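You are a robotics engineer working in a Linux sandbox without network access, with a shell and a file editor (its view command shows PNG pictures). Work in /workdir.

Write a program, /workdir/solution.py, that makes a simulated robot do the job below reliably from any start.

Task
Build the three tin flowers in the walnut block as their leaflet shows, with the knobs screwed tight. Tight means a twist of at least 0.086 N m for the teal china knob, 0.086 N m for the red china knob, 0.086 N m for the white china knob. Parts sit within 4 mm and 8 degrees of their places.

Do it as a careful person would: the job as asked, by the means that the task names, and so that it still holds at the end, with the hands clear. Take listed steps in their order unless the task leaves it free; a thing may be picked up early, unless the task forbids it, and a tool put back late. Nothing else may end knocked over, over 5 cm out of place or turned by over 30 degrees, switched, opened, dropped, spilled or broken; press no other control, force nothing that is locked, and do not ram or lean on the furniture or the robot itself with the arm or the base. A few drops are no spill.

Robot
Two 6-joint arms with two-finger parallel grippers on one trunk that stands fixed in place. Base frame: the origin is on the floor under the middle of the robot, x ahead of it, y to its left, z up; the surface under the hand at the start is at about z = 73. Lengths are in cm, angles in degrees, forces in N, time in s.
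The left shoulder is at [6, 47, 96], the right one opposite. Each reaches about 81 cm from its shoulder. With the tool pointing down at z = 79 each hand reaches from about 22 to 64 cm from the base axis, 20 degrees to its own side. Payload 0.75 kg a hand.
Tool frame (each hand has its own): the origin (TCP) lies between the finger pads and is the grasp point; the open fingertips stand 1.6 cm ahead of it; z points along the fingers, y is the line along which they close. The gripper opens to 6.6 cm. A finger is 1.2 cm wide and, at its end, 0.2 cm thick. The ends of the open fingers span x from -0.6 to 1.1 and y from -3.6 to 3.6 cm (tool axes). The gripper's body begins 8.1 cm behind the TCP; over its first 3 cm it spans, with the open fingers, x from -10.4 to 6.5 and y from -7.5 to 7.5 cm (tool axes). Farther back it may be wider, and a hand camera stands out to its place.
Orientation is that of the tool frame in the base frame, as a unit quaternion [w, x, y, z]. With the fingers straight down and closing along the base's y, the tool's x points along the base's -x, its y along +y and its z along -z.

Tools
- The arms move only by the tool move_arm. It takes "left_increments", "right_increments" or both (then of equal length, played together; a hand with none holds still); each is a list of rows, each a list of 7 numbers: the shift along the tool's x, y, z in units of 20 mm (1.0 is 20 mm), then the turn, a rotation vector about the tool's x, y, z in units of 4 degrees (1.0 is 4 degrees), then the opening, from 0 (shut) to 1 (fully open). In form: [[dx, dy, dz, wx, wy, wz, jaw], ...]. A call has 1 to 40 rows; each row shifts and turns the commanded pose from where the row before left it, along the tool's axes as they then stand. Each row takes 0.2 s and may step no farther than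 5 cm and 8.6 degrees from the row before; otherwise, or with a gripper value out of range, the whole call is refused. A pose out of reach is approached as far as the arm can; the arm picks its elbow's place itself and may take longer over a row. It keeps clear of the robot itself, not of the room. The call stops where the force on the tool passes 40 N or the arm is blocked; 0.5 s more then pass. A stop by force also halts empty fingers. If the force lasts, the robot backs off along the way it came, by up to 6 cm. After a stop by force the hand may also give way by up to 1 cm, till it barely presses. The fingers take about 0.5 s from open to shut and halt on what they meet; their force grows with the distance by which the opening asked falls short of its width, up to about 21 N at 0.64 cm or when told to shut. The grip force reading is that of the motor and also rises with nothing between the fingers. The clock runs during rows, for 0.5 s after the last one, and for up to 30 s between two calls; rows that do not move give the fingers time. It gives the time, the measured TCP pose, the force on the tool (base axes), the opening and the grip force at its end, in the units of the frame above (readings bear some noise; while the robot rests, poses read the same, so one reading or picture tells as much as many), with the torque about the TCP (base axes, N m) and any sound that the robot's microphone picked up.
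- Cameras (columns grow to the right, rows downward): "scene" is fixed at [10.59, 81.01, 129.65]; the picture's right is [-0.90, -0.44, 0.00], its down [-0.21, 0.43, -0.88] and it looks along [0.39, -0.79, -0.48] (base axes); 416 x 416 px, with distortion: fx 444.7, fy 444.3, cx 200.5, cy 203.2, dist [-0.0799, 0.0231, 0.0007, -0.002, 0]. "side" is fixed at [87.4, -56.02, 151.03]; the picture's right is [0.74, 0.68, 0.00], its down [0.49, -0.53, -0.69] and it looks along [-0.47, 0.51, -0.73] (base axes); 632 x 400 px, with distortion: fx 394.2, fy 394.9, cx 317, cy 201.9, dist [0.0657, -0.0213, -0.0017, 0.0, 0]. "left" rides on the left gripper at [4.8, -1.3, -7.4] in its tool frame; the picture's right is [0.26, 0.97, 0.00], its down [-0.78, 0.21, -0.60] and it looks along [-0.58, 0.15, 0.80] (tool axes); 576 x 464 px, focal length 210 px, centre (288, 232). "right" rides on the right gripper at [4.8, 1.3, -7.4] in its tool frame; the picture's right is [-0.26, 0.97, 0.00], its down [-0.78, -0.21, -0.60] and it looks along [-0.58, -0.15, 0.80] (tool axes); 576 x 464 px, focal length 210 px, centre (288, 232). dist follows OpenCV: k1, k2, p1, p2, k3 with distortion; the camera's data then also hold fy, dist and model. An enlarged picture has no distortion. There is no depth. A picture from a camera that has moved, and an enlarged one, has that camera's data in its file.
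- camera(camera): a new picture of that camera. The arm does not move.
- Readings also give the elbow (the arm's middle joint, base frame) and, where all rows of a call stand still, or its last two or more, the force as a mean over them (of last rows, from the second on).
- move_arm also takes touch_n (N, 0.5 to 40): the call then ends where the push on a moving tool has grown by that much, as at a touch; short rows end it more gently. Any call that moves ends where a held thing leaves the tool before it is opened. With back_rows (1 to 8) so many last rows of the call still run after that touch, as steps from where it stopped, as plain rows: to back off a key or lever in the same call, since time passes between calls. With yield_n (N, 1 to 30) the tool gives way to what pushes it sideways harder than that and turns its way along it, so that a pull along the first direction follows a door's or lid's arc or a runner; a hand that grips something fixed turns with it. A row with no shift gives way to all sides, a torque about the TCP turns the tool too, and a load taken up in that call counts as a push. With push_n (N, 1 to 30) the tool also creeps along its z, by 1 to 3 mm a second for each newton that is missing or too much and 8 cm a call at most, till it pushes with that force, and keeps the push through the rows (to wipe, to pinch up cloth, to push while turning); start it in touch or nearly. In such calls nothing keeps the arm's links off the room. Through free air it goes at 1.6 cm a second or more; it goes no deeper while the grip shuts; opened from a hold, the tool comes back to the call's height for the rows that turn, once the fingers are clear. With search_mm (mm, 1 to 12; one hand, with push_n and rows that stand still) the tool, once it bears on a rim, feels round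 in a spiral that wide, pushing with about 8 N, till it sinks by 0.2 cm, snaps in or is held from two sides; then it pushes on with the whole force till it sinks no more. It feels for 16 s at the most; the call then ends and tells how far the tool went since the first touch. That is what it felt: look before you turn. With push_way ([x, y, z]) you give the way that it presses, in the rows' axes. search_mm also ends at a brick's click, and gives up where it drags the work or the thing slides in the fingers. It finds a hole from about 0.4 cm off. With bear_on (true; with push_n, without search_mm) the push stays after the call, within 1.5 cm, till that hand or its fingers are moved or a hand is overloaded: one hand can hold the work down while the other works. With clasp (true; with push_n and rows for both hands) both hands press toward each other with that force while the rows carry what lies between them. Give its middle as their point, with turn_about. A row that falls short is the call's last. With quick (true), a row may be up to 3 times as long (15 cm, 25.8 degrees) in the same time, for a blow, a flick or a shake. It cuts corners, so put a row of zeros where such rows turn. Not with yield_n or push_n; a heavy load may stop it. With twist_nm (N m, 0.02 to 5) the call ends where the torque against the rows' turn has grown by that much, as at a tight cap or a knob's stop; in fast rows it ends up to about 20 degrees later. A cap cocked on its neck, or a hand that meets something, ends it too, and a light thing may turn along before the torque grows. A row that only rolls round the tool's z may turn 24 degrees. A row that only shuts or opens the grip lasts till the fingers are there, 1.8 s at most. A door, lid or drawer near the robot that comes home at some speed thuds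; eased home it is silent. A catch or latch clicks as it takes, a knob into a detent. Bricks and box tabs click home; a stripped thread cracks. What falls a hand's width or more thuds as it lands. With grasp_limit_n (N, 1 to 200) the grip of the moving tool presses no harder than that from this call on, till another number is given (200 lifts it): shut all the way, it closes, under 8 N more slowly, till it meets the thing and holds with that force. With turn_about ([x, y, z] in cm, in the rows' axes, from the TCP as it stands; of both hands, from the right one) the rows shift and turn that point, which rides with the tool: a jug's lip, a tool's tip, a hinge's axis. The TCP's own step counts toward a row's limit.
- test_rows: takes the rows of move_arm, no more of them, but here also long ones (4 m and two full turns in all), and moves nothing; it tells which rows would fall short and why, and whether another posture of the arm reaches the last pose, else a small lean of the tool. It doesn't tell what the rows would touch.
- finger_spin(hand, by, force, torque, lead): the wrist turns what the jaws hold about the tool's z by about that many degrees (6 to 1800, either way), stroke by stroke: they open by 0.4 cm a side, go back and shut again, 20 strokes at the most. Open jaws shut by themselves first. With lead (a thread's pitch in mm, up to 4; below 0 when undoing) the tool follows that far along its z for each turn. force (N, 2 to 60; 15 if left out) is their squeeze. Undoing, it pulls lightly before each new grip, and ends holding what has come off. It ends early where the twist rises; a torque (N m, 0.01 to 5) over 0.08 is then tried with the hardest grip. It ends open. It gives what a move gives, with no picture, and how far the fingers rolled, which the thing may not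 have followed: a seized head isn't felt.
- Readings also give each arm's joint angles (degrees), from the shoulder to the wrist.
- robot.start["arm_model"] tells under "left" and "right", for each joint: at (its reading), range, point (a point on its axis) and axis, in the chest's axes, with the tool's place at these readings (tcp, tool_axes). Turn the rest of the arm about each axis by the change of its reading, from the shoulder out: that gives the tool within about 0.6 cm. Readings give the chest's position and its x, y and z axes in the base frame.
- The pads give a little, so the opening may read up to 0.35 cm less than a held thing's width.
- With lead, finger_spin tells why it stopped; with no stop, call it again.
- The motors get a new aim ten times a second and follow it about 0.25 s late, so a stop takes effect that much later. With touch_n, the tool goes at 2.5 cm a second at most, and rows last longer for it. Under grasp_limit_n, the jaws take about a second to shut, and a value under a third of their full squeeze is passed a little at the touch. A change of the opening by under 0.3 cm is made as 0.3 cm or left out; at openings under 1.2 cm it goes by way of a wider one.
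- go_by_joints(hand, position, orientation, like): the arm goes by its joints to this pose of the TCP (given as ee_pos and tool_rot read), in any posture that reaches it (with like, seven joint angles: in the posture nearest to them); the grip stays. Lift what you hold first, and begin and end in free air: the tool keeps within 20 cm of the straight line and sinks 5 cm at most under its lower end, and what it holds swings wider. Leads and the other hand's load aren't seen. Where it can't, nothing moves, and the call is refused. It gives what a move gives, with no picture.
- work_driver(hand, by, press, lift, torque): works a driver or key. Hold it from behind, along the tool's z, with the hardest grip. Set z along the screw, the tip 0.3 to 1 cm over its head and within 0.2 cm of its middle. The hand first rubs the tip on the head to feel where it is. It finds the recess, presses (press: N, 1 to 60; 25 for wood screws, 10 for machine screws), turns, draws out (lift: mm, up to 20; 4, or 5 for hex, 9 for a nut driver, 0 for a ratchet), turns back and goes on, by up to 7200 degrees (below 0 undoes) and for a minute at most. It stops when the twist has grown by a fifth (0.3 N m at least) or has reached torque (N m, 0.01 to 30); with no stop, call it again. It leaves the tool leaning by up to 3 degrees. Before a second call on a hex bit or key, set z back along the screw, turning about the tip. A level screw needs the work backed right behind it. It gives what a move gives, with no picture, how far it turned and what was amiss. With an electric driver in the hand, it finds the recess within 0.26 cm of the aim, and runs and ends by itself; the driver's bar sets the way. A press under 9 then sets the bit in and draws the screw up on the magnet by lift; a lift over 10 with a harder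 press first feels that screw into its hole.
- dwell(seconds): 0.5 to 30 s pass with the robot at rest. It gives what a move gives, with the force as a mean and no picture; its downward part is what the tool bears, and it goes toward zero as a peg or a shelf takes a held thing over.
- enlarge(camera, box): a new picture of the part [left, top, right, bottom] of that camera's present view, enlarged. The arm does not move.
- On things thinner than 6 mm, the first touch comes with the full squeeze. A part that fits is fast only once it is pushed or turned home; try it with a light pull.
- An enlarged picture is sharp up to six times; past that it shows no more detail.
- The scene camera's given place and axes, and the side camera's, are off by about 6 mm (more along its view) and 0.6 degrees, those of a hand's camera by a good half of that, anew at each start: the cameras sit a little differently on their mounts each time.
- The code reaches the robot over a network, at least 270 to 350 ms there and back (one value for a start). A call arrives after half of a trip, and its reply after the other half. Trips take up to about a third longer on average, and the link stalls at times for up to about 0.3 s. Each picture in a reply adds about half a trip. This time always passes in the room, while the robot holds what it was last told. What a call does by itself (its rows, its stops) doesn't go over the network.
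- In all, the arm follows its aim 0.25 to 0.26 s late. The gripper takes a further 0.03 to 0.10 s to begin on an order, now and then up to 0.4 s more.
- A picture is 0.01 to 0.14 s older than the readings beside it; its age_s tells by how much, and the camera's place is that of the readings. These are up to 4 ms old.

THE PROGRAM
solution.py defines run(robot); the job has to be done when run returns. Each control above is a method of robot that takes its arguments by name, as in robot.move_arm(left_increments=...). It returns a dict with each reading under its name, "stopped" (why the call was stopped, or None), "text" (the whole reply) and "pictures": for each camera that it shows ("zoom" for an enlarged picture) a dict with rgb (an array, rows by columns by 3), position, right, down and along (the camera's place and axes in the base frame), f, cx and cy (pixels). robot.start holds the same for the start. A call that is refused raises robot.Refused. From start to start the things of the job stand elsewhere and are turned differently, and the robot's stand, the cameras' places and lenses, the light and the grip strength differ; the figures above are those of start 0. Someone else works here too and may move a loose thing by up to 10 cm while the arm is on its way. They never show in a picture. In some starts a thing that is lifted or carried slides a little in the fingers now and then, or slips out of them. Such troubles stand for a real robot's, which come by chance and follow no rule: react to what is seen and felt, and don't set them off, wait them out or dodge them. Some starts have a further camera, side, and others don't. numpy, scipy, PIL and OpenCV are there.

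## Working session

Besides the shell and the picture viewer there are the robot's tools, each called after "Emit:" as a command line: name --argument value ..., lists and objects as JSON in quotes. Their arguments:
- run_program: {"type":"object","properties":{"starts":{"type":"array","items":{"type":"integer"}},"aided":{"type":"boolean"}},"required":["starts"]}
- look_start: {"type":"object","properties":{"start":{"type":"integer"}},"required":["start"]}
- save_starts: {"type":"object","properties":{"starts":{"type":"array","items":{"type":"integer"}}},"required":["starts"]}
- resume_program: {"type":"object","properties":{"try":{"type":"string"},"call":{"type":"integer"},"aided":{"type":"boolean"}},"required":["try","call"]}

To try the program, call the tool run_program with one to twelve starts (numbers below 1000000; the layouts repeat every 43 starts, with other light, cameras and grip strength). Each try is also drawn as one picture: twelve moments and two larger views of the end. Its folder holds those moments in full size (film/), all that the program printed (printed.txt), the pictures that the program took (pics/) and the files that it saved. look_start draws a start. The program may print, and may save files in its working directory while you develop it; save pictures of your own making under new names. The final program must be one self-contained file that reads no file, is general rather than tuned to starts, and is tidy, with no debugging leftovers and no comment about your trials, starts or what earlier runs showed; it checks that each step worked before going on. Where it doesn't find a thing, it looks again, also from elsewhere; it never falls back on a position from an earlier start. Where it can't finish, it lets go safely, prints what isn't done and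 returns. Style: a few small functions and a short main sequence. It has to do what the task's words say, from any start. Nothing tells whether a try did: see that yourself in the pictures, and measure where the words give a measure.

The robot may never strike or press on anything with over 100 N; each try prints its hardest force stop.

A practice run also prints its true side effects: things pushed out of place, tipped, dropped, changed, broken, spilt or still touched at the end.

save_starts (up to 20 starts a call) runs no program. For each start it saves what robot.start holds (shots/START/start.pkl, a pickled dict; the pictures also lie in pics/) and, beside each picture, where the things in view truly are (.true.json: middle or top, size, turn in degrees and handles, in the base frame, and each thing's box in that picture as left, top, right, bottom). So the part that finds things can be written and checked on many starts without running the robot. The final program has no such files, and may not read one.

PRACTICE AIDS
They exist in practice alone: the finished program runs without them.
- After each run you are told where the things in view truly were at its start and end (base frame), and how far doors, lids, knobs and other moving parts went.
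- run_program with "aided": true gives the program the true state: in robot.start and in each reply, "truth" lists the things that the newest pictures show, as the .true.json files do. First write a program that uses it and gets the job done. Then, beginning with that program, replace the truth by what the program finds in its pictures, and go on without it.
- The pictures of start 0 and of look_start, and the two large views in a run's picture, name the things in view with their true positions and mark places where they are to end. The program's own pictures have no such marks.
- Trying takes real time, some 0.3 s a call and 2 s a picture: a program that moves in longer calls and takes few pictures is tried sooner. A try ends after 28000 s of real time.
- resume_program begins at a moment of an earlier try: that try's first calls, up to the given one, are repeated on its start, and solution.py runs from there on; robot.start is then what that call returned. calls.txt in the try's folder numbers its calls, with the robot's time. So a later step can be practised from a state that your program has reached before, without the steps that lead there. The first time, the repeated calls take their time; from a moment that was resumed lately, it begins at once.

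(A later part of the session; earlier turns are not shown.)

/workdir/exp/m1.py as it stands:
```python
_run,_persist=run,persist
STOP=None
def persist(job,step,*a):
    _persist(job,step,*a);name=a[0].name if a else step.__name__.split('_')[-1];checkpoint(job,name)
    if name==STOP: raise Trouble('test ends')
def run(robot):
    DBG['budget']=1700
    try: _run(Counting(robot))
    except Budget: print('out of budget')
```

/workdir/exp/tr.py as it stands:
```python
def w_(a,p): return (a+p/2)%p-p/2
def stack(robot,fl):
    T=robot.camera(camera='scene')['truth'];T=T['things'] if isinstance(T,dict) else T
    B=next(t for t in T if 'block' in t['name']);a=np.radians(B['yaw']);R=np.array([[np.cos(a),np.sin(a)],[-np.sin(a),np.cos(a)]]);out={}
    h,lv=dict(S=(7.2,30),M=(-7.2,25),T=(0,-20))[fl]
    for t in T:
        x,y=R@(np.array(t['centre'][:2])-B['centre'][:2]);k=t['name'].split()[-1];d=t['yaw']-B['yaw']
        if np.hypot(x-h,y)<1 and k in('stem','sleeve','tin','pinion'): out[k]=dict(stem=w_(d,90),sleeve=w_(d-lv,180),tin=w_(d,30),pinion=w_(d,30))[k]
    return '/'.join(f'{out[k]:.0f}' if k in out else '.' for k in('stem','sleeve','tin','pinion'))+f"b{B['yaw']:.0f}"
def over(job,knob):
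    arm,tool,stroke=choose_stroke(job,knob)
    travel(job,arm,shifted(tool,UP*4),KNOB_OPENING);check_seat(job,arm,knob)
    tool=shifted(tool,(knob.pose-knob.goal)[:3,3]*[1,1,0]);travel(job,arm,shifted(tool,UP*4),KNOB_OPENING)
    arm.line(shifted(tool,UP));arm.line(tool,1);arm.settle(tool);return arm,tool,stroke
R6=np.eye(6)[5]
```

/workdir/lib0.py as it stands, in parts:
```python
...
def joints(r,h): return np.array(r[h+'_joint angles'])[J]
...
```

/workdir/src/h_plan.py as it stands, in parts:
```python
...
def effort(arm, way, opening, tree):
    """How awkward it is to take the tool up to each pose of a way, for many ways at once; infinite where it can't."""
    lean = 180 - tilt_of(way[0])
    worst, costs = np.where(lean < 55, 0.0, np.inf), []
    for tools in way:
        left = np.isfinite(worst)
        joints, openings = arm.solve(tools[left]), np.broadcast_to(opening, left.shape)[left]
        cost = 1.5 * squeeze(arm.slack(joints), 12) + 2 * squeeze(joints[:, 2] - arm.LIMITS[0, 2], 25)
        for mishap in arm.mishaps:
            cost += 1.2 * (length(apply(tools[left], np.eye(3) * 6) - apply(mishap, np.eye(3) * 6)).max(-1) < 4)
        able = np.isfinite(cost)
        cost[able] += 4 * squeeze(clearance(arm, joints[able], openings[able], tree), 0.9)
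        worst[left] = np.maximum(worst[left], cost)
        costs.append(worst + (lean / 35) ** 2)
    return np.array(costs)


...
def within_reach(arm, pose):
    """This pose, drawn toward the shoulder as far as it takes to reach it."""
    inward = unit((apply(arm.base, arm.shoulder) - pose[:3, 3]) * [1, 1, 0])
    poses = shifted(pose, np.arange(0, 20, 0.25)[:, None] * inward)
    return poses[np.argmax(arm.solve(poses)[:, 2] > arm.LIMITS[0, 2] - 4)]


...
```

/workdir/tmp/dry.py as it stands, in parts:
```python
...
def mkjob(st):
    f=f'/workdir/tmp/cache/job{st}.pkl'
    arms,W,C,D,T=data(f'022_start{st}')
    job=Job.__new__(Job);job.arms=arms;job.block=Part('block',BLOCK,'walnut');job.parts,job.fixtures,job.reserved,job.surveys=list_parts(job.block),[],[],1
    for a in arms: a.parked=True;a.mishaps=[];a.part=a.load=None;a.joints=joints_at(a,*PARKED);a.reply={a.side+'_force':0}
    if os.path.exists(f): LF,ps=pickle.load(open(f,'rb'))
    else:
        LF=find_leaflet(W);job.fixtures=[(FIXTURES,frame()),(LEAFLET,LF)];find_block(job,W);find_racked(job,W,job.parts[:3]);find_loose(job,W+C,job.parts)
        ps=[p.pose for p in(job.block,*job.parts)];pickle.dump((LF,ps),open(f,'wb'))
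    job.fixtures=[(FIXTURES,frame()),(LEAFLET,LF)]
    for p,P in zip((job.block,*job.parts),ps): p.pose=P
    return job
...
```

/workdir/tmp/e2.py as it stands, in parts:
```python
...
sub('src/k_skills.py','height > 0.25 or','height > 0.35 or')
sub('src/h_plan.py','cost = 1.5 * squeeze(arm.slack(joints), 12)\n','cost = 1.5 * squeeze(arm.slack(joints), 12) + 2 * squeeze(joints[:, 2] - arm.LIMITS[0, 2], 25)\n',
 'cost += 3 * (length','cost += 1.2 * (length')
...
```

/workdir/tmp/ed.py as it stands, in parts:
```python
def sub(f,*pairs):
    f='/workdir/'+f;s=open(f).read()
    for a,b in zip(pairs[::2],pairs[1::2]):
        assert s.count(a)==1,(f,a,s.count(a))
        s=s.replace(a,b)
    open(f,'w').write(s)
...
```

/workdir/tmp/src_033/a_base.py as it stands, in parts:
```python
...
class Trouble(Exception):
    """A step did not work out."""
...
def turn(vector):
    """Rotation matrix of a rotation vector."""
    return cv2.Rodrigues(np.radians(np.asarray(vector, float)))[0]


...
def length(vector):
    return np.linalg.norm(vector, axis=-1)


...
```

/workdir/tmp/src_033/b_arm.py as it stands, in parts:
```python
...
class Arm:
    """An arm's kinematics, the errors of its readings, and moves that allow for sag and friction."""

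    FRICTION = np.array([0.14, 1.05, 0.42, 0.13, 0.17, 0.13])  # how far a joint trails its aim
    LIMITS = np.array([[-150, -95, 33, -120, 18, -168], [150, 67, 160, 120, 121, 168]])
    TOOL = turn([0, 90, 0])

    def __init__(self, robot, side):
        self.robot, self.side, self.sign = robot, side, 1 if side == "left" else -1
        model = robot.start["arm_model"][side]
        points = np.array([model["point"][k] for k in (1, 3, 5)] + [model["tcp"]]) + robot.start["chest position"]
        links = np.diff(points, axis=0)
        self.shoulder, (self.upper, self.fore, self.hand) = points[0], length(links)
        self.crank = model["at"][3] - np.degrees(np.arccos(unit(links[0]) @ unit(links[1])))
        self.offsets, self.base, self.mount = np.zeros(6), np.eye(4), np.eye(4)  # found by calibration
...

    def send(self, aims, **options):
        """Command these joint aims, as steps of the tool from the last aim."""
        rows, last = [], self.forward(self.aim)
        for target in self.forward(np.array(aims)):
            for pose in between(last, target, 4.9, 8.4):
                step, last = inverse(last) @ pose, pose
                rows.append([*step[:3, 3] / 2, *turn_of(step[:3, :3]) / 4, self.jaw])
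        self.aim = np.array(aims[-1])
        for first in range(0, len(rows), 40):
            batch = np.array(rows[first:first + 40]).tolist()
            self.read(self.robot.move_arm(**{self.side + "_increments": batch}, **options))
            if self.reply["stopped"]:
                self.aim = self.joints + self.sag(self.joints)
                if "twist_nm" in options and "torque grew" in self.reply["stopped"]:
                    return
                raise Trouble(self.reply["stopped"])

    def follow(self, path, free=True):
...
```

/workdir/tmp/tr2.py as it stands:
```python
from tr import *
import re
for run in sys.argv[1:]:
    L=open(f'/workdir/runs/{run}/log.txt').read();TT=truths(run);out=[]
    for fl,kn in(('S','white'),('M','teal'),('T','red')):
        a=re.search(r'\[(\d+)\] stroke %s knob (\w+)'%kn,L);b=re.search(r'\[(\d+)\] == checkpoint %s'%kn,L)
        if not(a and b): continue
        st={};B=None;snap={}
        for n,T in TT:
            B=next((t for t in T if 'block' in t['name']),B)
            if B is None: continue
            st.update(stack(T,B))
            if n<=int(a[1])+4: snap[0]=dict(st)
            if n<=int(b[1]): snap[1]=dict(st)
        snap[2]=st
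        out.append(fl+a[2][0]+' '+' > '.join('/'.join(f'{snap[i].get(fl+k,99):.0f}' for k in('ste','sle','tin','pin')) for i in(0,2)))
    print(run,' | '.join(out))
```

```bash
cd /workdir; cat > /tmp/e3.py <<'EOF'
import sys;sys.path.insert(0,'/workdir/tmp')
from ed import *
sub('src/b_arm.py',"[-150, -95, 33, -120, 18, -168]","[-150, -95, 40, -120, 18, -168]",
"    def send(self, aims, **options):","    def send(self, aims, retries=4, **options):",
"""                raise Trouble(self.reply["stopped"])
""","""                if retries and self.joints[2] < self.STRETCHED and "force" in self.reply["stopped"]:
                    return self.send(aims[length(aims - self.aim).argmin():], retries - 1, **options)
                raise Trouble(self.reply["stopped"])
""",
"    TOOL = turn([0, 90, 0])\n","    STRETCHED = 48  # under this elbow angle, the joints' friction alone can read as a force that stops the arm\n    TOOL = turn([0, 90, 0])\n")
sub('src/h_plan.py',"arm.LIMITS[0, 2], 25)","arm.LIMITS[0, 2], 18)")
EOF
python3 /tmp/e3.py; cd tmp; export OMP_NUM_THREADS=1; (python3 dry.py 0 1 7 6 9 > /tmp/d1.txt 2>&1 & python3 dry.py 4 20 12 8 15 > /tmp/d2.txt 2>&1; wait); cat /tmp/d1.txt /tmp/d2.txt | grep -v "drag " | cut -c1-170
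```

```text
== 0 [] [("middle flower's spindle", 90), ("tall flower's spindle", 90), ('brass tin', 37)]
  set down white knob [  6.60 -19.20   0.00] 0.00 0.00
  set down teal knob [-11.40 -21.60   0.00] 0.00 0.00
  set down short flower's leaf sleeve [ 0.60  1.20  0.00] 0.00 0.20
0.5 0.0 0.0 0.2 0.0 2.6^1.4 2.2 2.2 1.7 0.1 0.0 1.3 1.6 1.6 0.0 0.1 0.0 r60 l150 r150 91s
== 1 [] [('brass tin', 37)]
  set down red knob [-11.40 -22.80   0.00] 0.00 0.00
  set down middle flower's leaf sleeve [ 0.60  1.20  0.00] 0.00 0.18
0.2 0.7 0.2 0.0 0.2 0.8 0.8 0.4 1.4 0.0 0.0 2.6 1.4 1.4 1.2 0.0 0.0 l60 r150 r150 68s
== 7 [] [("short flower's leaf sleeve", 90)]
  set down tall flower's leaf sleeve [-11.40  24.00   0.00] 0.00 0.00
  set down middle flower's spindle [  1.80 -42.00  -1.20] 0.00 0.05
  set down red knob [-10.20 -21.60   0.00] 0.00 0.00
  set down middle flower's leaf sleeve [  0.60  10.80   0.00] 0.00 0.18
0.7 0.6 0.2 0.0 0.4 2.2 0.0 0.2 0.3 0.0 0.0 3.4 1.4 1.3 1.7 0.0 0.0 l60 r150 r150 88s
== 6 [] [('silver tin', 29), ("tall flower's pinion", 53)]
  set down tall flower's leaf sleeve [-6.60 16.80  0.00] 0.00 0.00
  set down short flower's pinion [  1.80 -20.40   0.00] 0.00 0.05
  set down short flower's leaf sleeve [ 4.20  1.20  0.00] 0.00 0.12
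0.5 0.0 0.1 0.2 0.0 2.7^1.4 0.0 0.4 0.0 0.2 0.2 1.3 1.6 5.0^1.1 0.0 0.2 0.4 r60 l150 r150 84s
== 9 [] [("middle flower's spindle", 90)]
  set down tall flower's leaf sleeve [-11.40  16.80   0.00] 0.00 0.00
  set down brass tin [ -3.00 -21.60   0.00] 0.00 0.00
  set down middle flower's pinion [  6.60 -25.20   0.00] 0.00 0.05
  set down tall flower's pinion [ 10.20 -32.40   0.00] 0.00 0.05
  set down red knob [ -6.60 -42.00  -1.20] 0.00 0.00
  set down short flower's leaf sleeve [ 0.60 -0.00  0.00] 0.00 0.19
  set down middle flower's spindle [-5.40 24.00  0.00] -90.00 10.46
0.5 0.0 0.0 0.4 0.0 2.6^1.4 2.3 0.4 0.0 0.2 0.0 1.3 1.6 1.6 0.0 0.7 0.0 r60 l150 r150 106s
== 4 [] [("tall flower's pinion", 44)]
  set down middle flower's leaf sleeve [-11.40  16.80   0.00] 0.00 0.00
  set down middle flower's spindle [-5.40 20.40  0.00] 0.00 0.00
  set down white knob [-10.20  24.00   0.00] 0.00 0.00
  set down teal knob [ -9.00 -21.60   0.00] 0.00 0.00
  set down short flower's leaf sleeve [ 4.20  1.20  0.00] 0.00 0.18
  set down white knob [ 4.20  1.20  0.00] 0.00 0.88
0.5 0.0 0.1 0.2 0.0 2.6^1.4 0.0 0.2 0.0 0.5 0.0 1.3 2.0 3.3 0.4 0.1 0.0 r60 l150 r150 109s
== 20 [] [("short flower's leaf sleeve", 15), ("tall flower's pinion", 50)]
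  set down middle flower's leaf sleeve [-9.00 20.40  0.00] 0.00 0.00
  set down middle flower's spindle [-9.00 28.80  0.00] 0.00 0.00
  set down middle flower's leaf sleeve [ 0.60  4.80  0.00] 0.00 0.20
0.4 0.5 0.1 0.0 0.2 0.8 0.8 0.2 0.2 0.0 0.0 3.2 1.4 1.4 1.4 0.0 0.0 l60 r150 r150 76s
== 12 [] [("short flower's leaf sleeve", 89)]
  set down tall flower's leaf sleeve [-11.40  20.40   0.00] 0.00 0.00
  set down tall flower's spindle [-6.60 27.60  0.00] 0.00 0.00
  set down silver tin [-10.20 -16.80   0.00] 0.00 0.00
  set down short flower's leaf sleeve [ 4.20  4.80  0.00] 0.00 0.18
0.4 0.0 0.0 0.2 0.0 2.7 0.2 0.2 0.0 0.1 0.0 1.3 1.6 1.4 0.0 0.1 0.0 r60 l150 r150 93s
== 8 [] [("tall flower's pinion", 44), ('teal knob', 91)]
  set down middle flower's spindle [-11.40 -14.40   0.00] 0.00 0.00
  set down red knob [  1.80 -18.00   0.00] 0.00 0.00
1.1 0.2 0.4 1.8 0.2 1.7 0.3 0.4 0.5 0.2 0.0 1.3 2.0 1.3 0.0 1.7 0.0 r60 l150 r150 69s
== 15 [] []
  set down tall flower's spindle [-4.20 22.80  0.00] 0.00 0.00
  set down middle flower's pinion [  5.40 -30.00   0.00] 0.00 0.05
  set down tall flower's pinion [ -9.00 -42.00  -1.20] 0.00 0.05
1.0 0.0 0.4 1.7 0.0 5.0^2.8 0.0 0.4 0.0 0.5 0.0 1.3 2.0 2.7 0.1 0.8 0.0 r60 l150 r150 72s
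```

```bash
cd /workdir; sed -i 's/\[-150, -95, 40, -120/[-150, -95, 35, -120/' src/b_arm.py; sed -i 's/arm.LIMITS\[0, 2\], 18)/arm.LIMITS[0, 2], 23)/; s/arm.LIMITS\[0, 2\] - 4)/arm.LIMITS[0, 2] - 2)/' src/h_plan.py; grep -n "LIMITS\[0, 2\]" src/*.py; ./build.sh exp/dbg.py exp/m1.py; cp -r src tmp/src_035; python3 -c "import solution"
```

```text
src/h_plan.py:47:        cost = 1.5 * squeeze(arm.slack(joints), 12) + 2 * squeeze(joints[:, 2] - arm.LIMITS[0, 2], 23)
src/h_plan.py:69:    return poses[np.argmax(arm.solve(poses)[:, 2] > arm.LIMITS[0, 2] - 2)]
```

Emit:
run_program --starts '[86,90,94,95,98,100,104,107,108,110,92,155]' --aided true

```text
start 86: the program ran to its end; ended at 2359 s after 987 calls; force stops 0; side effects: none; picture: runs/035_start86/film.png
truly, at the start (base frame, cm): walnut block middle [47.5, 0.0, 76.1], turned -90.0 degrees; middle stem middle [56.0, 31.0, 79.7], turned -90.0 degrees; leaf sleeve middle [29.2, 24.6, 75.3], turned -87.0 degrees; short green spindle middle [59.2, 41.7, 73.9], turned 1.0 degrees; copper tart tin middle [49.8, -33.7, 74.8], turned -9.0 degrees; dark pinion middle [54.2, -40.5, 73.6], turned 173.0 degrees; tall stem middle [56.0, 24.5, 81.3], turned -90.0 degrees; leaf sleeve middle [52.4, 36.4, 75.3], turned 50.0 degrees; long green spindle middle [64.0, 29.3, 73.9], turned 91.0 degrees; silver tart tin middle [41.6, -23.6, 74.8], turned 162.0 degrees; dark pinion middle [41.0, -36.0, 74.8], turned -178.0 degrees; short stem middle [56.0, 18.0, 78.1], turned -90.0 degrees; leaf sleeve middle [38.8, 30.4, 75.3], turned 129.0 degrees; brass tart tin middle [61.1, -27.0, 74.5], turned -75.0 degrees; dark pinion middle [59.8, -13.3, 74.8], turned -109.0 degrees; teal china knob middle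 [36.1, -16.9, 75.3], turned -12.0 degrees
truly, at the end (base frame, cm): walnut block middle [34.5, -2.8, 76.1], turned -89.0 degrees; middle stem middle [34.3, 4.4, 81.3], turned -91.0 degrees; leaf sleeve middle [34.4, 4.4, 80.1], turned 115.0 degrees; short green spindle middle [34.3, 4.4, 82.8], turned -147.0 degrees; copper tart tin middle [34.3, 4.4, 85.0], turned -1.0 degrees; dark pinion middle [34.6, -10.0, 82.0], turned -1.0 degrees; tall stem middle [34.5, -2.8, 82.9], turned -175.0 degrees; leaf sleeve middle [34.6, -10.0, 80.1], turned 121.0 degrees; long green spindle middle [34.5, -2.8, 84.4], turned -154.0 degrees; silver tart tin middle [34.5, -2.8, 88.2], turned -95.0 degrees; dark pinion middle [34.3, 4.4, 85.2], turned 0.0 degrees; short stem middle [34.6, -10.0, 79.7], turned 180.0 degrees; leaf sleeve middle [34.5, -2.8, 80.1], turned -106.0 degrees; brass tart tin middle [34.6, -10.0, 81.8], turned -1.0 degrees; dark pinion middle [34.5, -2.8, 88.4], turned 25.0 degrees; teal china knob middle [34.3, 4.4, 86.9], turned -87.0 degrees
Trouble: the fingers did not close on the part as they should

start 90: the program ran to its end; ended at 2054 s after 830 calls; force stops 0; side effects: none; picture: runs/035_start90/film.png
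truly, at the start (base frame, cm): walnut block middle [42.5, 0.0, 76.1], turned -90.0 degrees; middle stem middle [51.0, 31.0, 79.7], turned -90.0 degrees; leaf sleeve middle [50.1, 38.5, 74.1], turned -172.0 degrees; short green spindle middle [35.5, 1.5, 75.8], turned 113.0 degrees; copper tart tin middle [52.3, -12.0, 74.8], turned -175.0 degrees; dark pinion middle [56.3, -29.9, 74.3], turned -150.0 degrees; tall stem middle [51.0, 24.5, 81.3], turned -90.0 degrees; leaf sleeve middle [27.1, 8.4, 75.3], turned -76.0 degrees; long green spindle middle [52.5, 14.2, 77.4], turned -62.0 degrees; silver tart tin middle [45.6, -20.6, 74.8], turned -64.0 degrees; dark pinion middle [44.0, -34.3, 74.8], turned 31.0 degrees; short stem middle [51.0, 18.0, 78.1], turned -90.0 degrees; leaf sleeve middle [30.7, 29.3, 75.3], turned 144.0 degrees; brass tart tin middle [35.9, -29.6, 74.8], turned -105.0 degrees; dark pinion middle [52.2, -1.7, 74.8], turned 121.0 degrees; teal china knob middle [31.6, -11.9, 75.3], turned 77.0 degrees
truly, at the end (base frame, cm): walnut block middle [32.8, -2.9, 76.1], turned -89.0 degrees; middle stem middle [32.6, 4.3, 81.3], turned -91.0 degrees; leaf sleeve middle [32.8, -2.8, 80.1], turned -110.0 degrees; short green spindle middle [32.6, 4.3, 82.8], turned 100.0 degrees; copper tart tin middle [32.6, 4.3, 85.0], turned -177.0 degrees; dark pinion middle [32.8, -2.9, 88.4], turned -147.0 degrees; tall stem middle [32.8, -2.9, 82.9], turned -88.0 degrees; leaf sleeve middle [33.0, -10.0, 80.1], turned -60.0 degrees; long green spindle middle [32.8, -2.9, 84.4], turned -112.0 degrees; silver tart tin middle [32.8, -2.9, 88.2], turned -32.0 degrees; dark pinion middle [33.0, -10.1, 82.0], turned -1.0 degrees; short stem middle [33.0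, -10.1, 79.7], turned -178.0 degrees; leaf sleeve middle [32.5, 4.3, 80.1], turned 118.0 degrees; brass tart tin middle [33.0, -10.1, 81.8], turned -1.0 degrees; dark pinion middle [32.6, 4.3, 85.2], turned 94.0 degrees; teal china knob middle [32.6, 4.3, 86.9], turned -44.0 degrees

start 94: the program ran to its end; ended at 1885 s after 790 calls; force stops 0; side effects: none; picture: runs/035_start94/film.png
truly, at the start (base frame, cm): walnut block middle [51.7, -10.3, 76.1], turned -91.0 degrees; middle stem middle [60.5, 20.6, 79.7], turned -91.0 degrees; leaf sleeve middle [47.1, 22.9, 75.3], turned 37.0 degrees; short green spindle middle [39.5, -2.2, 75.8], turned -3.0 degrees; copper tart tin middle [61.3, -29.5, 74.8], turned 95.0 degrees; dark pinion middle [45.0, -34.8, 74.8], turned -9.0 degrees; tall stem middle [60.5, 14.1, 81.3], turned -91.0 degrees; leaf sleeve middle [62.4, -6.7, 75.3], turned -58.0 degrees; long green spindle middle [34.3, 16.2, 77.4], turned 48.0 degrees; silver tart tin middle [51.5, -37.7, 74.8], turned 80.0 degrees; dark pinion middle [47.2, -46.4, 74.8], turned 107.0 degrees; short stem middle [60.4, 7.6, 78.1], turned -91.0 degrees; leaf sleeve middle [50.6, 7.3, 75.3], turned -16.0 degrees; brass tart tin middle [67.9, -48.0, 73.6], turned -171.0 degrees; dark pinion middle [58.6, -48.1, 74.3], turned 9.0 degrees; teal china knob middle [45.9, -48.7, 74.3], turned -174.0 degrees
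truly, at the end (base frame, cm): walnut block middle [38.5, -3.7, 76.1], turned -90.0 degrees; middle stem middle [38.6, 3.5, 81.3], turned -90.0 degrees; leaf sleeve middle [38.5, -10.9, 80.1], turned 117.0 degrees; short green spindle middle [38.6, 3.5, 82.8], turned -109.0 degrees; copper tart tin middle [38.6, 3.5, 85.0], turned -152.0 degrees; dark pinion middle [38.5, -10.9, 82.0], turned 148.0 degrees; tall stem middle [38.5, -3.7, 82.9], turned -90.0 degrees; leaf sleeve middle [38.6, -3.7, 80.1], turned -113.0 degrees; long green spindle middle [38.6, -3.7, 84.4], turned 4.0 degrees; silver tart tin middle [38.6, -3.7, 88.2], turned 116.0 degrees; dark pinion middle [38.6, 3.5, 85.2], turned -90.0 degrees; short stem middle [38.5, -10.9, 79.7], turned 180.0 degrees; leaf sleeve middle [38.6, 3.5, 80.1], turned -64.0 degrees; brass tart tin middle [38.5, -10.9, 81.8], turned -33.0 degrees; dark pinion middle [38.6, -3.7, 88.4], turned 145.0 degrees; teal china knob middle [38.6, 3.5, 86.9], turned -104.0 degrees

start 95: the program ran to its end; ended at 2273 s after 981 calls; force stops 0; side effects: none; picture: runs/035_start95/film.png
truly, at the start (base frame, cm): walnut block middle [47.5, 0.0, 76.1], turned -90.0 degrees; middle stem middle [56.0, 31.0, 79.7], turned -90.0 degrees; leaf sleeve middle [29.9, 10.5, 75.3], turned 70.0 degrees; short green spindle middle [67.7, 28.9, 73.9], turned -81.0 degrees; copper tart tin middle [30.8, -28.9, 74.8], turned 87.0 degrees; dark pinion middle [32.4, -0.6, 74.8], turned -58.0 degrees; tall stem middle [56.0, 24.5, 81.3], turned -90.0 degrees; leaf sleeve middle [47.7, 24.3, 75.3], turned 45.0 degrees; long green spindle middle [56.6, 6.7, 77.4], turned -75.0 degrees; silver tart tin middle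 [47.3, -40.8, 73.6], turned 34.0 degrees; dark pinion middle [63.4, -31.1, 73.6], turned 137.0 degrees; short stem middle [56.0, 18.0, 78.1], turned -90.0 degrees; leaf sleeve middle [41.3, 34.2, 75.3], turned -68.0 degrees; brass tart tin middle [40.6, -18.1, 74.8], turned 122.0 degrees; dark pinion middle [39.1, -8.9, 74.8], turned -83.0 degrees; teal china knob middle [55.5, -3.8, 75.3], turned 174.0 degrees
truly, at the end (base frame, cm): walnut block middle [34.3, -2.9, 76.1], turned -89.0 degrees; middle stem middle [34.2, 4.3, 81.3], turned -91.0 degrees; leaf sleeve middle [34.4, -3.0, 80.1], turned 71.0 degrees; short green spindle middle [34.2, 4.3, 82.8], turned -132.0 degrees; copper tart tin middle [34.2, 4.3, 85.0], turned 3.0 degrees; dark pinion middle [34.5, -10.1, 82.0], turned -145.0 degrees; tall stem middle [34.4, -2.9, 82.9], turned -90.0 degrees; leaf sleeve middle [34.5, -10.1, 80.1], turned 125.0 degrees; long green spindle middle [34.3, -2.9, 84.4], turned -108.0 degrees; silver tart tin middle [34.3, -2.9, 88.2], turned 59.0 degrees; dark pinion middle [34.3, -2.9, 88.4], turned 179.0 degrees; short stem middle [34.5, -10.1, 79.7], turned 178.0 degrees; leaf sleeve middle [34.2, 4.3, 80.1], turned -64.0 degrees; brass tart tin middle [34.5, -10.1, 81.8], turned 125.0 degrees; dark pinion middle [34.2, 4.3, 85.2], turned -87.0 degrees; teal china knob middle [34.2, 4.3, 86.9], turned 175.0 degrees
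Trouble: the brass tin is not where it was

start 98: the program ran to its end; ended at 2024 s after 795 calls; force stops 0; side effects: none; picture: runs/035_start98/film.png
truly, at the start (base frame, cm): walnut block middle [42.5, -5.0, 76.1], turned -90.0 degrees; middle stem middle [51.0, 26.0, 79.7], turned -90.0 degrees; leaf sleeve middle [44.9, 27.7, 75.3], turned -82.0 degrees; short green spindle middle [54.0, 7.9, 75.8], turned -90.0 degrees; copper tart tin middle [46.6, -26.9, 74.8], turned -128.0 degrees; dark pinion middle [43.9, -19.4, 74.8], turned 177.0 degrees; tall stem middle [51.0, 19.5, 81.3], turned -90.0 degrees; leaf sleeve middle [36.1, 34.7, 73.8], turned 24.0 degrees; long green spindle middle [27.2, -1.9, 77.4], turned 106.0 degrees; silver tart tin middle [31.0, -14.7, 74.8], turned 177.0 degrees; dark pinion middle [28.6, -38.2, 74.8], turned 123.0 degrees; short stem middle [51.0, 13.0, 78.1], turned -90.0 degrees; leaf sleeve middle [28.2, 10.0, 75.3], turned -23.0 degrees; brass tart tin middle [39.0, -51.6, 73.6], turned 3.0 degrees; dark pinion middle [38.8, -24.0, 74.8], turned -165.0 degrees; teal china knob middle [34.7, -33.3, 75.3], turned 179.0 degrees
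truly, at the end (base frame, cm): walnut block middle [33.5, -3.0, 76.1], turned -89.0 degrees; middle stem middle [33.4, 4.2, 81.3], turned -178.0 degrees; leaf sleeve middle [33.7, -10.2, 80.1], turned -58.0 degrees; short green spindle middle [33.3, 4.2, 82.8], turned -106.0 degrees; copper tart tin middle [33.4, 4.2, 85.0], turned 94.0 degrees; dark pinion middle [33.7, -10.2, 82.0], turned 151.0 degrees; tall stem middle [33.5, -3.0, 82.9], turned 94.0 degrees; leaf sleeve middle [33.5, -3.0, 80.1], turned -106.0 degrees; long green spindle middle [33.5, -3.0, 84.4], turned -28.0 degrees; silver tart tin middle [33.5, -3.0, 88.2], turned -147.0 degrees; dark pinion middle [33.5, -3.0, 88.4], turned 123.0 degrees; short stem middle [33.7, -10.2, 79.7], turned 180.0 degrees; leaf sleeve middle [33.3, 4.2, 80.1], turned 119.0 degrees; brass tart tin middle [33.7, -10.2, 81.8], turned 61.0 degrees; dark pinion middle [33.4, 4.2, 85.2], turned 155.0 degrees; teal china knob middle [33.4, 4.2, 86.9], turned -119.0 degrees

start 100: the program ran to its end; ended at 2028 s after 803 calls; force stops 0; side effects: none; picture: runs/035_start100/film.png
truly, at the start (base frame, cm): walnut block middle [47.5, 0.0, 76.1], turned -90.0 degrees; middle stem middle [56.0, 31.0, 79.7], turned -90.0 degrees; leaf sleeve middle [50.4, 23.1, 75.3], turned -85.0 degrees; short green spindle middle [33.2, 26.3, 75.8], turned 58.0 degrees; copper tart tin middle [56.2, -23.3, 74.8], turned 164.0 degrees; dark pinion middle [34.3, -38.0, 74.2], turned 106.0 degrees; tall stem middle [56.0, 24.5, 81.3], turned -90.0 degrees; leaf sleeve middle [42.0, 22.9, 75.3], turned -124.0 degrees; long green spindle middle [29.5, 13.5, 77.4], turned -147.0 degrees; silver tart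 tin middle [46.5, -37.8, 74.5], turned 120.0 degrees; dark pinion middle [57.0, -30.5, 74.8], turned -119.0 degrees; short stem middle [56.0, 18.0, 78.1], turned -90.0 degrees; leaf sleeve middle [41.8, 36.8, 75.3], turned -21.0 degrees; brass tart tin middle [38.4, -5.4, 74.8], turned 169.0 degrees; dark pinion middle [32.0, -11.6, 74.8], turned 124.0 degrees; teal china knob middle [62.4, -33.5, 74.1], turned 55.0 degrees
truly, at the end (base frame, cm): walnut block middle [34.6, -2.9, 76.1], turned -89.0 degrees; middle stem middle [34.4, 4.3, 81.3], turned -91.0 degrees; leaf sleeve middle [34.7, -10.1, 80.1], turned -56.0 degrees; short green spindle middle [34.4, 4.3, 82.8], turned 27.0 degrees; copper tart tin middle [34.4, 4.3, 85.0], turned -150.0 degrees; dark pinion middle [34.5, -2.9, 88.4], turned -147.0 degrees; tall stem middle [34.6, -2.9, 82.9], turned -92.0 degrees; leaf sleeve middle [34.4, 4.2, 80.1], turned -63.0 degrees; long green spindle middle [34.5, -2.9, 84.4], turned 176.0 degrees; silver tart tin middle [34.5, -2.9, 88.2], turned -178.0 degrees; dark pinion middle [34.7, -10.1, 82.0], turned 4.0 degrees; short stem middle [34.7, -10.1, 79.7], turned 179.0 degrees; leaf sleeve middle [34.5, -2.9, 80.1], turned 75.0 degrees; brass tart tin middle [34.7, -10.1, 81.8], turned 64.0 degrees; dark pinion middle [34.4, 4.3, 85.2], turned 62.0 degrees; teal china knob middle [34.4, 4.3, 86.9], turned 88.0 degrees

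start 104: the program ran to its end; ended at 2160 s after 950 calls; force stops 0; side effects: none; picture: runs/035_start104/film.png
truly, at the start (base frame, cm): walnut block middle [47.5, 5.0, 76.1], turned -90.0 degrees; middle stem middle [56.0, 36.0, 79.7], turned -90.0 degrees; leaf sleeve middle [47.3, 21.6, 75.3], turned -30.0 degrees; short green spindle middle [58.0, 16.9, 75.8], turned 42.0 degrees; copper tart tin middle [61.9, -26.6, 74.3], turned -44.0 degrees; dark pinion middle [32.7, -28.3, 74.8], turned 102.0 degrees; tall stem middle [56.0, 29.5, 81.3], turned -90.0 degrees; leaf sleeve middle [36.5, 18.0, 75.3], turned 132.0 degrees; long green spindle middle [60.0, 24.6, 77.4], turned -106.0 degrees; silver tart tin middle [31.1, -16.8, 74.8], turned 3.0 degrees; dark pinion middle [57.1, -34.5, 73.6], turned 19.0 degrees; short stem middle [56.0, 23.0, 78.1], turned -90.0 degrees; leaf sleeve middle [36.4, 6.8, 75.3], turned 131.0 degrees; brass tart tin middle [45.5, -15.4, 74.8], turned 75.0 degrees; dark pinion middle [48.9, -27.7, 74.8], turned 47.0 degrees; teal china knob middle [51.8, -12.4, 75.3], turned -103.0 degrees
truly, at the end (base frame, cm): walnut block middle [34.3, -3.1, 76.1], turned -89.0 degrees; middle stem middle [34.2, 4.2, 81.3], turned -179.0 degrees; leaf sleeve middle [34.2, 4.1, 80.1], turned -60.0 degrees; short green spindle middle [34.2, 4.2, 82.8], turned 11.0 degrees; copper tart tin middle [34.2, 4.2, 85.0], turned -56.0 degrees; dark pinion middle [34.4, -10.3, 82.0], turned 29.0 degrees; tall stem middle [34.3, -3.0, 82.9], turned -88.0 degrees; leaf sleeve middle [34.5, -10.2, 80.1], turned -59.0 degrees; long green spindle middle [34.3, -3.0, 84.4], turned -141.0 degrees; silver tart tin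 middle [34.4, -3.0, 88.2], turned 2.0 degrees; dark pinion middle [34.4, -3.0, 88.4], turned 32.0 degrees; short stem middle [34.4, -10.3, 79.7], turned 179.0 degrees; leaf sleeve middle [34.3, -3.1, 80.1], turned -107.0 degrees; brass tart tin middle [34.4, -10.3, 81.8], turned 90.0 degrees; dark pinion middle [34.2, 4.2, 85.2], turned -27.0 degrees; teal china knob middle [34.2, 4.2, 86.9], turned -127.0 degrees
Trouble: the silver tin is not where it was

start 107: the program ran to its end; ended at 2445 s after 1039 calls; force stops 0; side effects: none; picture: runs/035_start107/film.png
truly, at the start (base frame, cm): walnut block middle [47.5, 0.0, 76.1], turned -90.0 degrees; middle stem middle [56.0, 31.0, 79.7], turned -90.0 degrees; leaf sleeve middle [36.6, 36.0, 75.3], turned 77.0 degrees; short green spindle middle [58.6, 2.1, 75.8], turned -85.0 degrees; copper tart tin middle [45.5, -37.8, 74.5], turned -34.0 degrees; dark pinion middle [33.4, -40.4, 73.6], turned 2.0 degrees; tall stem middle [56.0, 24.5, 81.3], turned -90.0 degrees; leaf sleeve middle [29.6, 2.4, 75.3], turned -97.0 degrees; long green spindle middle [58.2, 8.8, 77.4], turned -77.0 degrees; silver tart tin middle [35.8, -7.2, 74.8], turned 71.0 degrees; dark pinion middle [33.9, -14.3, 74.8], turned -127.0 degrees; short stem middle [56.0, 18.0, 78.1], turned -90.0 degrees; leaf sleeve middle [38.2, 4.7, 75.3], turned -10.0 degrees; brass tart tin middle [50.6, -28.0, 74.8], turned -72.0 degrees; dark pinion middle [31.7, -31.5, 74.8], turned -21.0 degrees; teal china knob middle [33.3, -19.1, 75.3], turned -90.0 degrees
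truly, at the end (base frame, cm): walnut block middle [34.2, -2.8, 76.1], turned -89.0 degrees; middle stem middle [34.1, 4.4, 81.3], turned 1.0 degrees; leaf sleeve middle [34.1, 4.4, 80.1], turned 113.0 degrees; short green spindle middle [34.1, 4.4, 82.8], turned -61.0 degrees; copper tart tin middle [34.1, 4.4, 85.0], turned 147.0 degrees; dark pinion middle [34.1, 4.4, 85.2], turned -61.0 degrees; tall stem middle [34.2, -2.8, 82.9], turned -89.0 degrees; leaf sleeve middle [34.3, -2.8, 80.1], turned 66.0 degrees; long green spindle middle [34.3, -2.8, 84.4], turned -114.0 degrees; silver tart tin middle [34.3, -2.8, 88.2], turned 66.0 degrees; dark pinion middle [34.4, -10.0, 82.0], turned -31.0 degrees; short stem middle [34.3, -10.0, 79.7], turned -176.0 degrees; leaf sleeve middle [34.4, -10.0, 80.1], turned 121.0 degrees; brass tart tin middle [34.4, -10.0, 81.8], turned -30.0 degrees; dark pinion middle [34.3, -2.8, 88.4], turned 35.0 degrees; teal china knob middle [34.1, 4.4, 86.9], turned -131.0 degrees
Trouble: the fingers did not close on the part as they should

start 108: the program ran to its end; ended at 2028 s after 842 calls; force stops 0; side effects: none; picture: runs/035_start108/film.png
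truly, at the start (base frame, cm): walnut block middle [52.5, 5.0, 76.1], turned -90.0 degrees; middle stem middle [61.0, 36.0, 79.7], turned -90.0 degrees; leaf sleeve middle [45.9, 21.7, 75.3], turned 12.0 degrees; short green spindle middle [38.8, 21.7, 75.8], turned 163.0 degrees; copper tart tin middle [36.3, -7.8, 74.8], turned -131.0 degrees; dark pinion middle [65.2, -23.8, 74.8], turned 158.0 degrees; tall stem middle [61.0, 29.5, 81.3], turned -90.0 degrees; leaf sleeve middle [49.6, 44.7, 73.8], turned -162.0 degrees; long green spindle middle [64.0, 7.6, 77.4], turned 27.0 degrees; silver tart tin middle [37.5, -21.0, 74.8], turned 9.0 degrees; dark pinion middle [52.6, -28.8, 74.8], turned 114.0 degrees; short stem middle [61.0, 23.0, 78.1], turned -90.0 degrees; leaf sleeve middle [34.6, 11.8, 75.3], turned -94.0 degrees; brass tart tin middle [58.8, -17.9, 74.8], turned 101.0 degrees; dark pinion middle [34.0, -14.7, 74.8], turned 2.0 degrees; teal china knob middle [50.1, -10.6, 75.3], turned 177.0 degrees
truly, at the end (base frame, cm): walnut block middle [39.5, -2.6, 76.1], turned -89.0 degrees; middle stem middle [39.4, 4.6, 81.3], turned -175.0 degrees; leaf sleeve middle [39.7, -9.7, 80.1], turned 123.0 degrees; short green spindle middle [39.4, 4.6, 82.8], turned 160.0 degrees; copper tart tin middle [39.4, 4.7, 85.0], turned 150.0 degrees; dark pinion middle [39.5, -2.6, 88.4], turned -118.0 degrees; tall stem middle [39.5, -2.6, 82.9], turned -177.0 degrees; leaf sleeve middle [39.6, -2.6, 80.1], turned 71.0 degrees; long green spindle middle [39.6, -2.6, 84.4], turned 26.0 degrees; silver tart tin middle [39.6, -2.6, 88.2], turned 89.0 degrees; dark pinion middle [39.7, -9.7, 82.0], turned 90.0 degrees; short stem middle [39.7, -9.8, 79.7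], turned -180.0 degrees; leaf sleeve middle [39.4, 4.6, 80.1], turned 115.0 degrees; brass tart tin middle [39.7, -9.7, 81.8], turned 90.0 degrees; dark pinion middle [39.4, 4.7, 85.2], turned 148.0 degrees; teal china knob middle [39.4, 4.6, 86.9], turned -36.0 degrees

start 110: the program ran to its end; ended at 2432 s after 1020 calls; force stops 0; side effects: none; picture: runs/035_start110/film.png
truly, at the start (base frame, cm): walnut block middle [46.6, -0.7, 76.1], turned -89.0 degrees; middle stem middle [54.6, 30.5, 79.7], turned -89.0 degrees; leaf sleeve middle [57.7, 9.5, 75.3], turned 112.0 degrees; short green spindle middle [28.0, 32.0, 75.8], turned 44.0 degrees; copper tart tin middle [31.5, -38.6, 74.5], turned 9.0 degrees; dark pinion middle [30.2, -0.2, 74.8], turned 43.0 degrees; tall stem middle [54.7, 24.0, 81.3], turned -89.0 degrees; leaf sleeve middle [38.6, 30.6, 75.3], turned -134.0 degrees; long green spindle middle [58.7, 25.5, 77.4], turned -100.0 degrees; silver tart tin middle [33.1, -7.7, 74.8], turned -82.0 degrees; dark pinion middle [37.8, -14.7, 74.8], turned -86.0 degrees; short stem middle [54.8, 17.5, 78.1], turned -89.0 degrees; leaf sleeve middle [31.5, 19.5, 75.3], turned -53.0 degrees; brass tart tin middle [49.1, -27.4, 74.8], turned 31.0 degrees; dark pinion middle [59.6, -34.3, 74.8], turned -64.0 degrees; teal china knob middle [44.4, -20.2, 75.3], turned 71.0 degrees
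truly, at the end (base frame, cm): walnut block middle [33.7, -2.3, 76.1], turned -87.0 degrees; middle stem middle [33.4, 4.9, 81.3], turned -91.0 degrees; leaf sleeve middle [33.7, -2.2, 80.1], turned 77.0 degrees; short green spindle middle [33.4, 4.9, 82.8], turned -12.0 degrees; copper tart tin middle [33.4, 4.9, 85.0], turned 92.0 degrees; dark pinion middle [33.4, 4.9, 85.2], turned -27.0 degrees; tall stem middle [33.8, -2.2, 82.9], turned 93.0 degrees; leaf sleeve middle [34.0, -9.5, 80.1], turned -53.0 degrees; long green spindle middle [33.7, -2.2, 84.4], turned -148.0 degrees; silver tart tin middle [33.7, -2.2, 88.2], turned 178.0 degrees; dark pinion middle [33.7, -2.2, 88.4], turned -93.0 degrees; short stem middle [34.1, -9.5, 79.7], turned 180.0 degrees; leaf sleeve middle [33.4, 5.0, 80.1], turned -61.0 degrees; brass tart tin middle [34.0, -9.5, 81.8], turned 37.0 degrees; dark pinion middle [34.0, -9.5, 82.0], turned 98.0 degrees; teal china knob middle [33.4, 4.9, 86.9], turned 50.0 degrees
Trouble: the short flower's pinion is not where it was

start 92: the program ran to its end; ended at 1931 s after 812 calls; force stops 0; side effects: none; picture: runs/035_start92/film.png
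truly, at the start (base frame, cm): walnut block middle [42.5, 0.0, 76.1], turned -90.0 degrees; middle stem middle [51.0, 31.0, 79.7], turned -90.0 degrees; leaf sleeve middle [26.2, 23.6, 75.3], turned -90.0 degrees; short green spindle middle [40.1, 14.2, 75.8], turned -1.0 degrees; copper tart tin middle [48.9, -43.2, 73.6], turned 9.0 degrees; dark pinion middle [56.7, -24.4, 74.2], turned 174.0 degrees; tall stem middle [51.0, 24.5, 81.3], turned -90.0 degrees; leaf sleeve middle [45.1, 32.7, 75.3], turned -75.0 degrees; long green spindle middle [51.3, 3.4, 77.4], turned -51.0 degrees; silver tart tin middle [37.6, -38.0, 74.4], turned 101.0 degrees; dark pinion middle [26.5, -7.2, 74.8], turned 118.0 degrees; short stem middle [51.0, 18.0, 78.1], turned -90.0 degrees; leaf sleeve middle [34.2, 11.1, 75.3], turned -57.0 degrees; brass tart tin middle [47.8, -34.9, 74.8], turned 6.0 degrees; dark pinion middle [25.7, -32.4, 74.8], turned -40.0 degrees; teal china knob middle [32.0, -24.6, 75.3], turned 154.0 degrees
truly, at the end (base frame, cm): walnut block middle [32.9, -2.6, 76.1], turned -89.0 degrees; middle stem middle [32.8, 4.6, 81.3], turned -87.0 degrees; leaf sleeve middle [32.9, -2.6, 80.1], turned -111.0 degrees; short green spindle middle [32.8, 4.6, 82.8], turned -16.0 degrees; copper tart tin middle [32.8, 4.6, 85.0], turned -89.0 degrees; dark pinion middle [32.9, -2.6, 88.4], turned -60.0 degrees; tall stem middle [32.9, -2.6, 82.9], turned -89.0 degrees; leaf sleeve middle [33.0, -9.8, 80.1], turned -59.0 degrees; long green spindle middle [33.0, -2.6, 84.4], turned -74.0 degrees; silver tart tin middle [32.9, -2.6, 88.2], turned 178.0 degrees; dark pinion middle [32.8, 4.6, 85.2], turned 36.0 degrees; short stem middle [33.0, -9.8, 79.7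], turned -176.0 degrees; leaf sleeve middle [32.8, 4.6, 80.1], turned -61.0 degrees; brass tart tin middle [33.0, -9.8, 81.8], turned 31.0 degrees; dark pinion middle [33.0, -9.8, 82.0], turned -118.0 degrees; teal china knob middle [32.8, 4.6, 86.9], turned -153.0 degrees

start 155: the program ran to its end; ended at 3287 s after 1624 calls; force stops 0; side effects: none; picture: runs/035_start155/film.png
truly, at the start (base frame, cm): walnut block middle [41.9, -10.2, 76.1], turned -26.0 degrees; middle stem middle [56.0, 21.0, 79.7], turned -90.0 degrees; leaf sleeve middle [39.7, 24.7, 75.3], turned -49.0 degrees; short green spindle middle [35.0, 1.6, 75.8], turned -76.0 degrees; copper tart tin middle [59.4, -43.7, 74.8], turned 57.0 degrees; dark pinion middle [33.7, -40.7, 74.8], turned -171.0 degrees; tall stem middle [56.0, 14.5, 81.3], turned -90.0 degrees; leaf sleeve middle [52.4, 10.3, 75.3], turned 86.0 degrees; long green spindle middle [58.7, -8.0, 77.4], turned 174.0 degrees; silver tart tin middle [39.7, -28.9, 74.8], turned -98.0 degrees; dark pinion middle [40.2, -36.8, 74.8], turned -102.0 degrees; short stem middle [56.0, 8.0, 78.1], turned -90.0 degrees; leaf sleeve middle [32.6, 26.9, 75.3], turned -37.0 degrees; brass tart tin middle [49.8, -36.4, 74.8], turned 94.0 degrees; dark pinion middle [46.1, -46.8, 74.8], turned 66.0 degrees; teal china knob middle [48.6, -24.4, 75.3], turned -19.0 degrees
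truly, at the end (base frame, cm): walnut block middle [34.3, -3.4, 76.1], turned -89.0 degrees; middle stem middle [34.1, 3.9, 81.3], turned -87.0 degrees; leaf sleeve middle [34.1, 3.9, 80.1], turned -61.0 degrees; short green spindle middle [34.1, 3.9, 82.8], turned -24.0 degrees; copper tart tin middle [34.1, 3.9, 85.0], turned 3.0 degrees; dark pinion middle [34.1, 3.9, 85.2], turned 124.0 degrees; tall stem middle [34.2, -3.3, 82.9], turned -88.0 degrees; leaf sleeve middle [34.5, -10.5, 80.1], turned 125.0 degrees; long green spindle middle [34.3, -3.3, 84.4], turned 138.0 degrees; silver tart tin middle [34.3, -3.3, 88.2], turned -149.0 degrees; dark pinion middle [34.5, -10.5, 82.0], turned -172.0 degrees; short stem middle [34.4, -10.6, 79.7], turned 180.0 degrees; leaf sleeve middle [34.3, -3.4, 80.1], turned 68.0 degrees; brass tart tin middle [34.5, -10.5, 81.8], turned 125.0 degrees; dark pinion middle [34.3, -3.3, 88.4], turned -149.0 degrees; teal china knob middle [34.1, 3.9, 86.9], turned 75.0 degrees
Trouble: no arm gets there without touching something
Trouble: the block is not where it should be
Trouble: the white knob is not where it was
Trouble: no arm gets there without touching something
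Trouble: the white knob is not where it was
Trouble: the white knob does not lie in the hand as it should
```

```bash
cd /workdir; cd tmp; export OMP_NUM_THREADS=1; python3 tr2.py $(cd ../runs; ls -d 035*) 2>&1 | cut -c1-200; cd ..; for r in runs/035*; do echo "== $r"; grep -E "TROUBLE|squared" $r/log.txt | cut -c1-130; done
```

```text
035_start100 Sr 0/15/14/-15 > -2/3/3/3 | Ml 0/6/6/8 > -2/1/-1/1 | Tr 0/8/5/7 > -3/4/1/2
035_start104 Sr 0/14/14/-15 > -2/0/-1/-2 | Ml 0/5/5/6 > 0/4/3/2 | Tr 0/7/6/7 > 1/2/1/1
035_start107 Sr 0/15/-15/-13 > 3/0/-1/-2 | Ml 0/5/5/7 > 0/-3/-4/-2 | Tr 0/7/6/7 > 0/-5/5/4
035_start108 Sr 0/15/-15/-15 > -1/2/-1/-1 | Ml 1/5/5/5 > 4/-1/-1/-3 | Tr 0/6/6/7 > 2/0/-2/1
035_start110 Sr 0/13/13/14 > -3/4/4/5 | Ml -1/5/4/5 > -4/1/-1/0 | Tr 0/9/1/2 > 0/4/-5/-6
035_start155 Sr 0/15/14/12 > -1/4/4/7 | Ml 0/6/6/7 > 2/3/2/3 | Tr 0/5/8/8 > 1/-3/0/0
035_start86 Sr 1/14/14/-15 > -1/0/-2/-2 | Ml 0/6/6/7 > -2/-1/-2/-1 | Tr 0/6/6/6 > 4/3/-6/-6
035_start90 Sr -1/14/-15/14 > 1/-1/-2/-2 | Ml 0/6/7/8 > -2/2/2/3 | Tr -1/6/5/8 > 1/-1/-3/2
035_start92 Sr 0/14/14/-15 > 3/0/0/1 | Ml 0/6/5/6 > 2/3/0/5 | Tr 0/6/6/8 > 0/-2/-3/-1
035_start94 Sr 0/13/13/14 > 0/-3/-3/-2 | Ml 0/5/4/5 > 0/1/-2/0 | Tr 0/5/5/6 > 0/-3/-4/-5
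035_start95 Sr 0/16/-14/-14 > -3/4/4/4 | Ml 0/6/8/10 > -2/0/2/2 | Tr 0/7/6/8 > -1/0/-2/-2
035_start98 Sr 0/15/-14/-14 > -1/1/0/0 | Ml 0/6/7/9 > 1/3/3/4 | Tr 0/7/7/7 > 3/3/2/2
== runs/035_start100
[631]    squared 5.92 stopped in row 9 (right hand): the torque grew by the amount asked; the commanded pose is now the measured o
[794]    squared 8.12 stopped in row 10 (right hand): the torque grew by the amount asked; the commanded pose is now the measured 
== runs/035_start104
[161] TROUBLE the silver tin is not where it was ((right [ 51.08  24.41 110.03  -2.39  45.58  90.81] 6.60)) 
== runs/035_start107
[528] TROUBLE the fingers did not close on the part as they should ((right [ 17.97  21.4  132.56 -11.59  30.55 138.92] 0.00)) 
[852]    squared -4.73 None 
[1030]    squared 0.55 None 
== runs/035_start108
[745]    squared -6.77 stopped in row 10 (left hand): the torque grew by the amount asked; the commanded pose is now the measured 
== runs/035_start110
[161] TROUBLE the short flower's pinion is not where it was ((right [ 58.86  43.56  72.53  10.32  61.94 -85.33] 2.77)) 
[824]    squared 6.62 stopped in row 7 (right hand): the torque grew by the amount asked; the commanded pose is now the measured o
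[840]    squared 8.52 stopped in row 8 (right hand): the torque grew by the amount asked; the commanded pose is now the measured o
[926]    squared 6.74 None 
[1011]    squared 1.42 None 
== runs/035_start155
[180] TROUBLE no arm gets there without touching something ((left [-43.77  62.71  34.33 -47.32  83.36  87.39] 6.60)) 
[327] TROUBLE the block is not where it should be ((left [-46.54  62.11  33.55 -36.36  81.85  80.81] 6.60)) 
[826] TROUBLE the white knob is not where it was ((right [ -12.45   17.6   124.02    0.8    38.09 -106.89] 3.78)) 
[960] TROUBLE no arm gets there without touching something ((right [ 47.45  23.4   89.56   1.2   66.83 106.47] 2.51)) 
[1090] TROUBLE the white knob is not where it was ((right [-11.13  20.37 118.41   1.12  40.75 -56.49] 3.81)) 
[1218] TROUBLE the white knob does not lie in the hand as it should ((right [-11.73  21.32 119.89   1.44  38.09 135.1 ] 2.13)) 
== runs/035_start86
[548] TROUBLE the fingers did not close on the part as they should ((right [32.84 61.17 47.9  -1.98 54.48 15.03] 2.53)) 
[963]    squared -5.84 stopped in row 9 (right hand): the torque grew by the amount asked; the commanded pose is now the measured 
[978]    squared -2.72 stopped in row 8 (right hand): the torque grew by the amount asked; the commanded pose is now the measured 
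== runs/035_start90
[680]    squared -4.86 None 
== runs/035_start92
[644]    squared -7.23 None 
== runs/035_start94
== runs/035_start95
[430] TROUBLE the brass tin is not where it was ((right [ 35.89  30.39  97.54  -2.04  54.49 127.11] 6.60)) 
[807]    squared 5.50 stopped in row 7 (right hand): the torque grew by the amount asked; the commanded pose is now the measured o
[894]    squared 5.76 None 
== runs/035_start98
```

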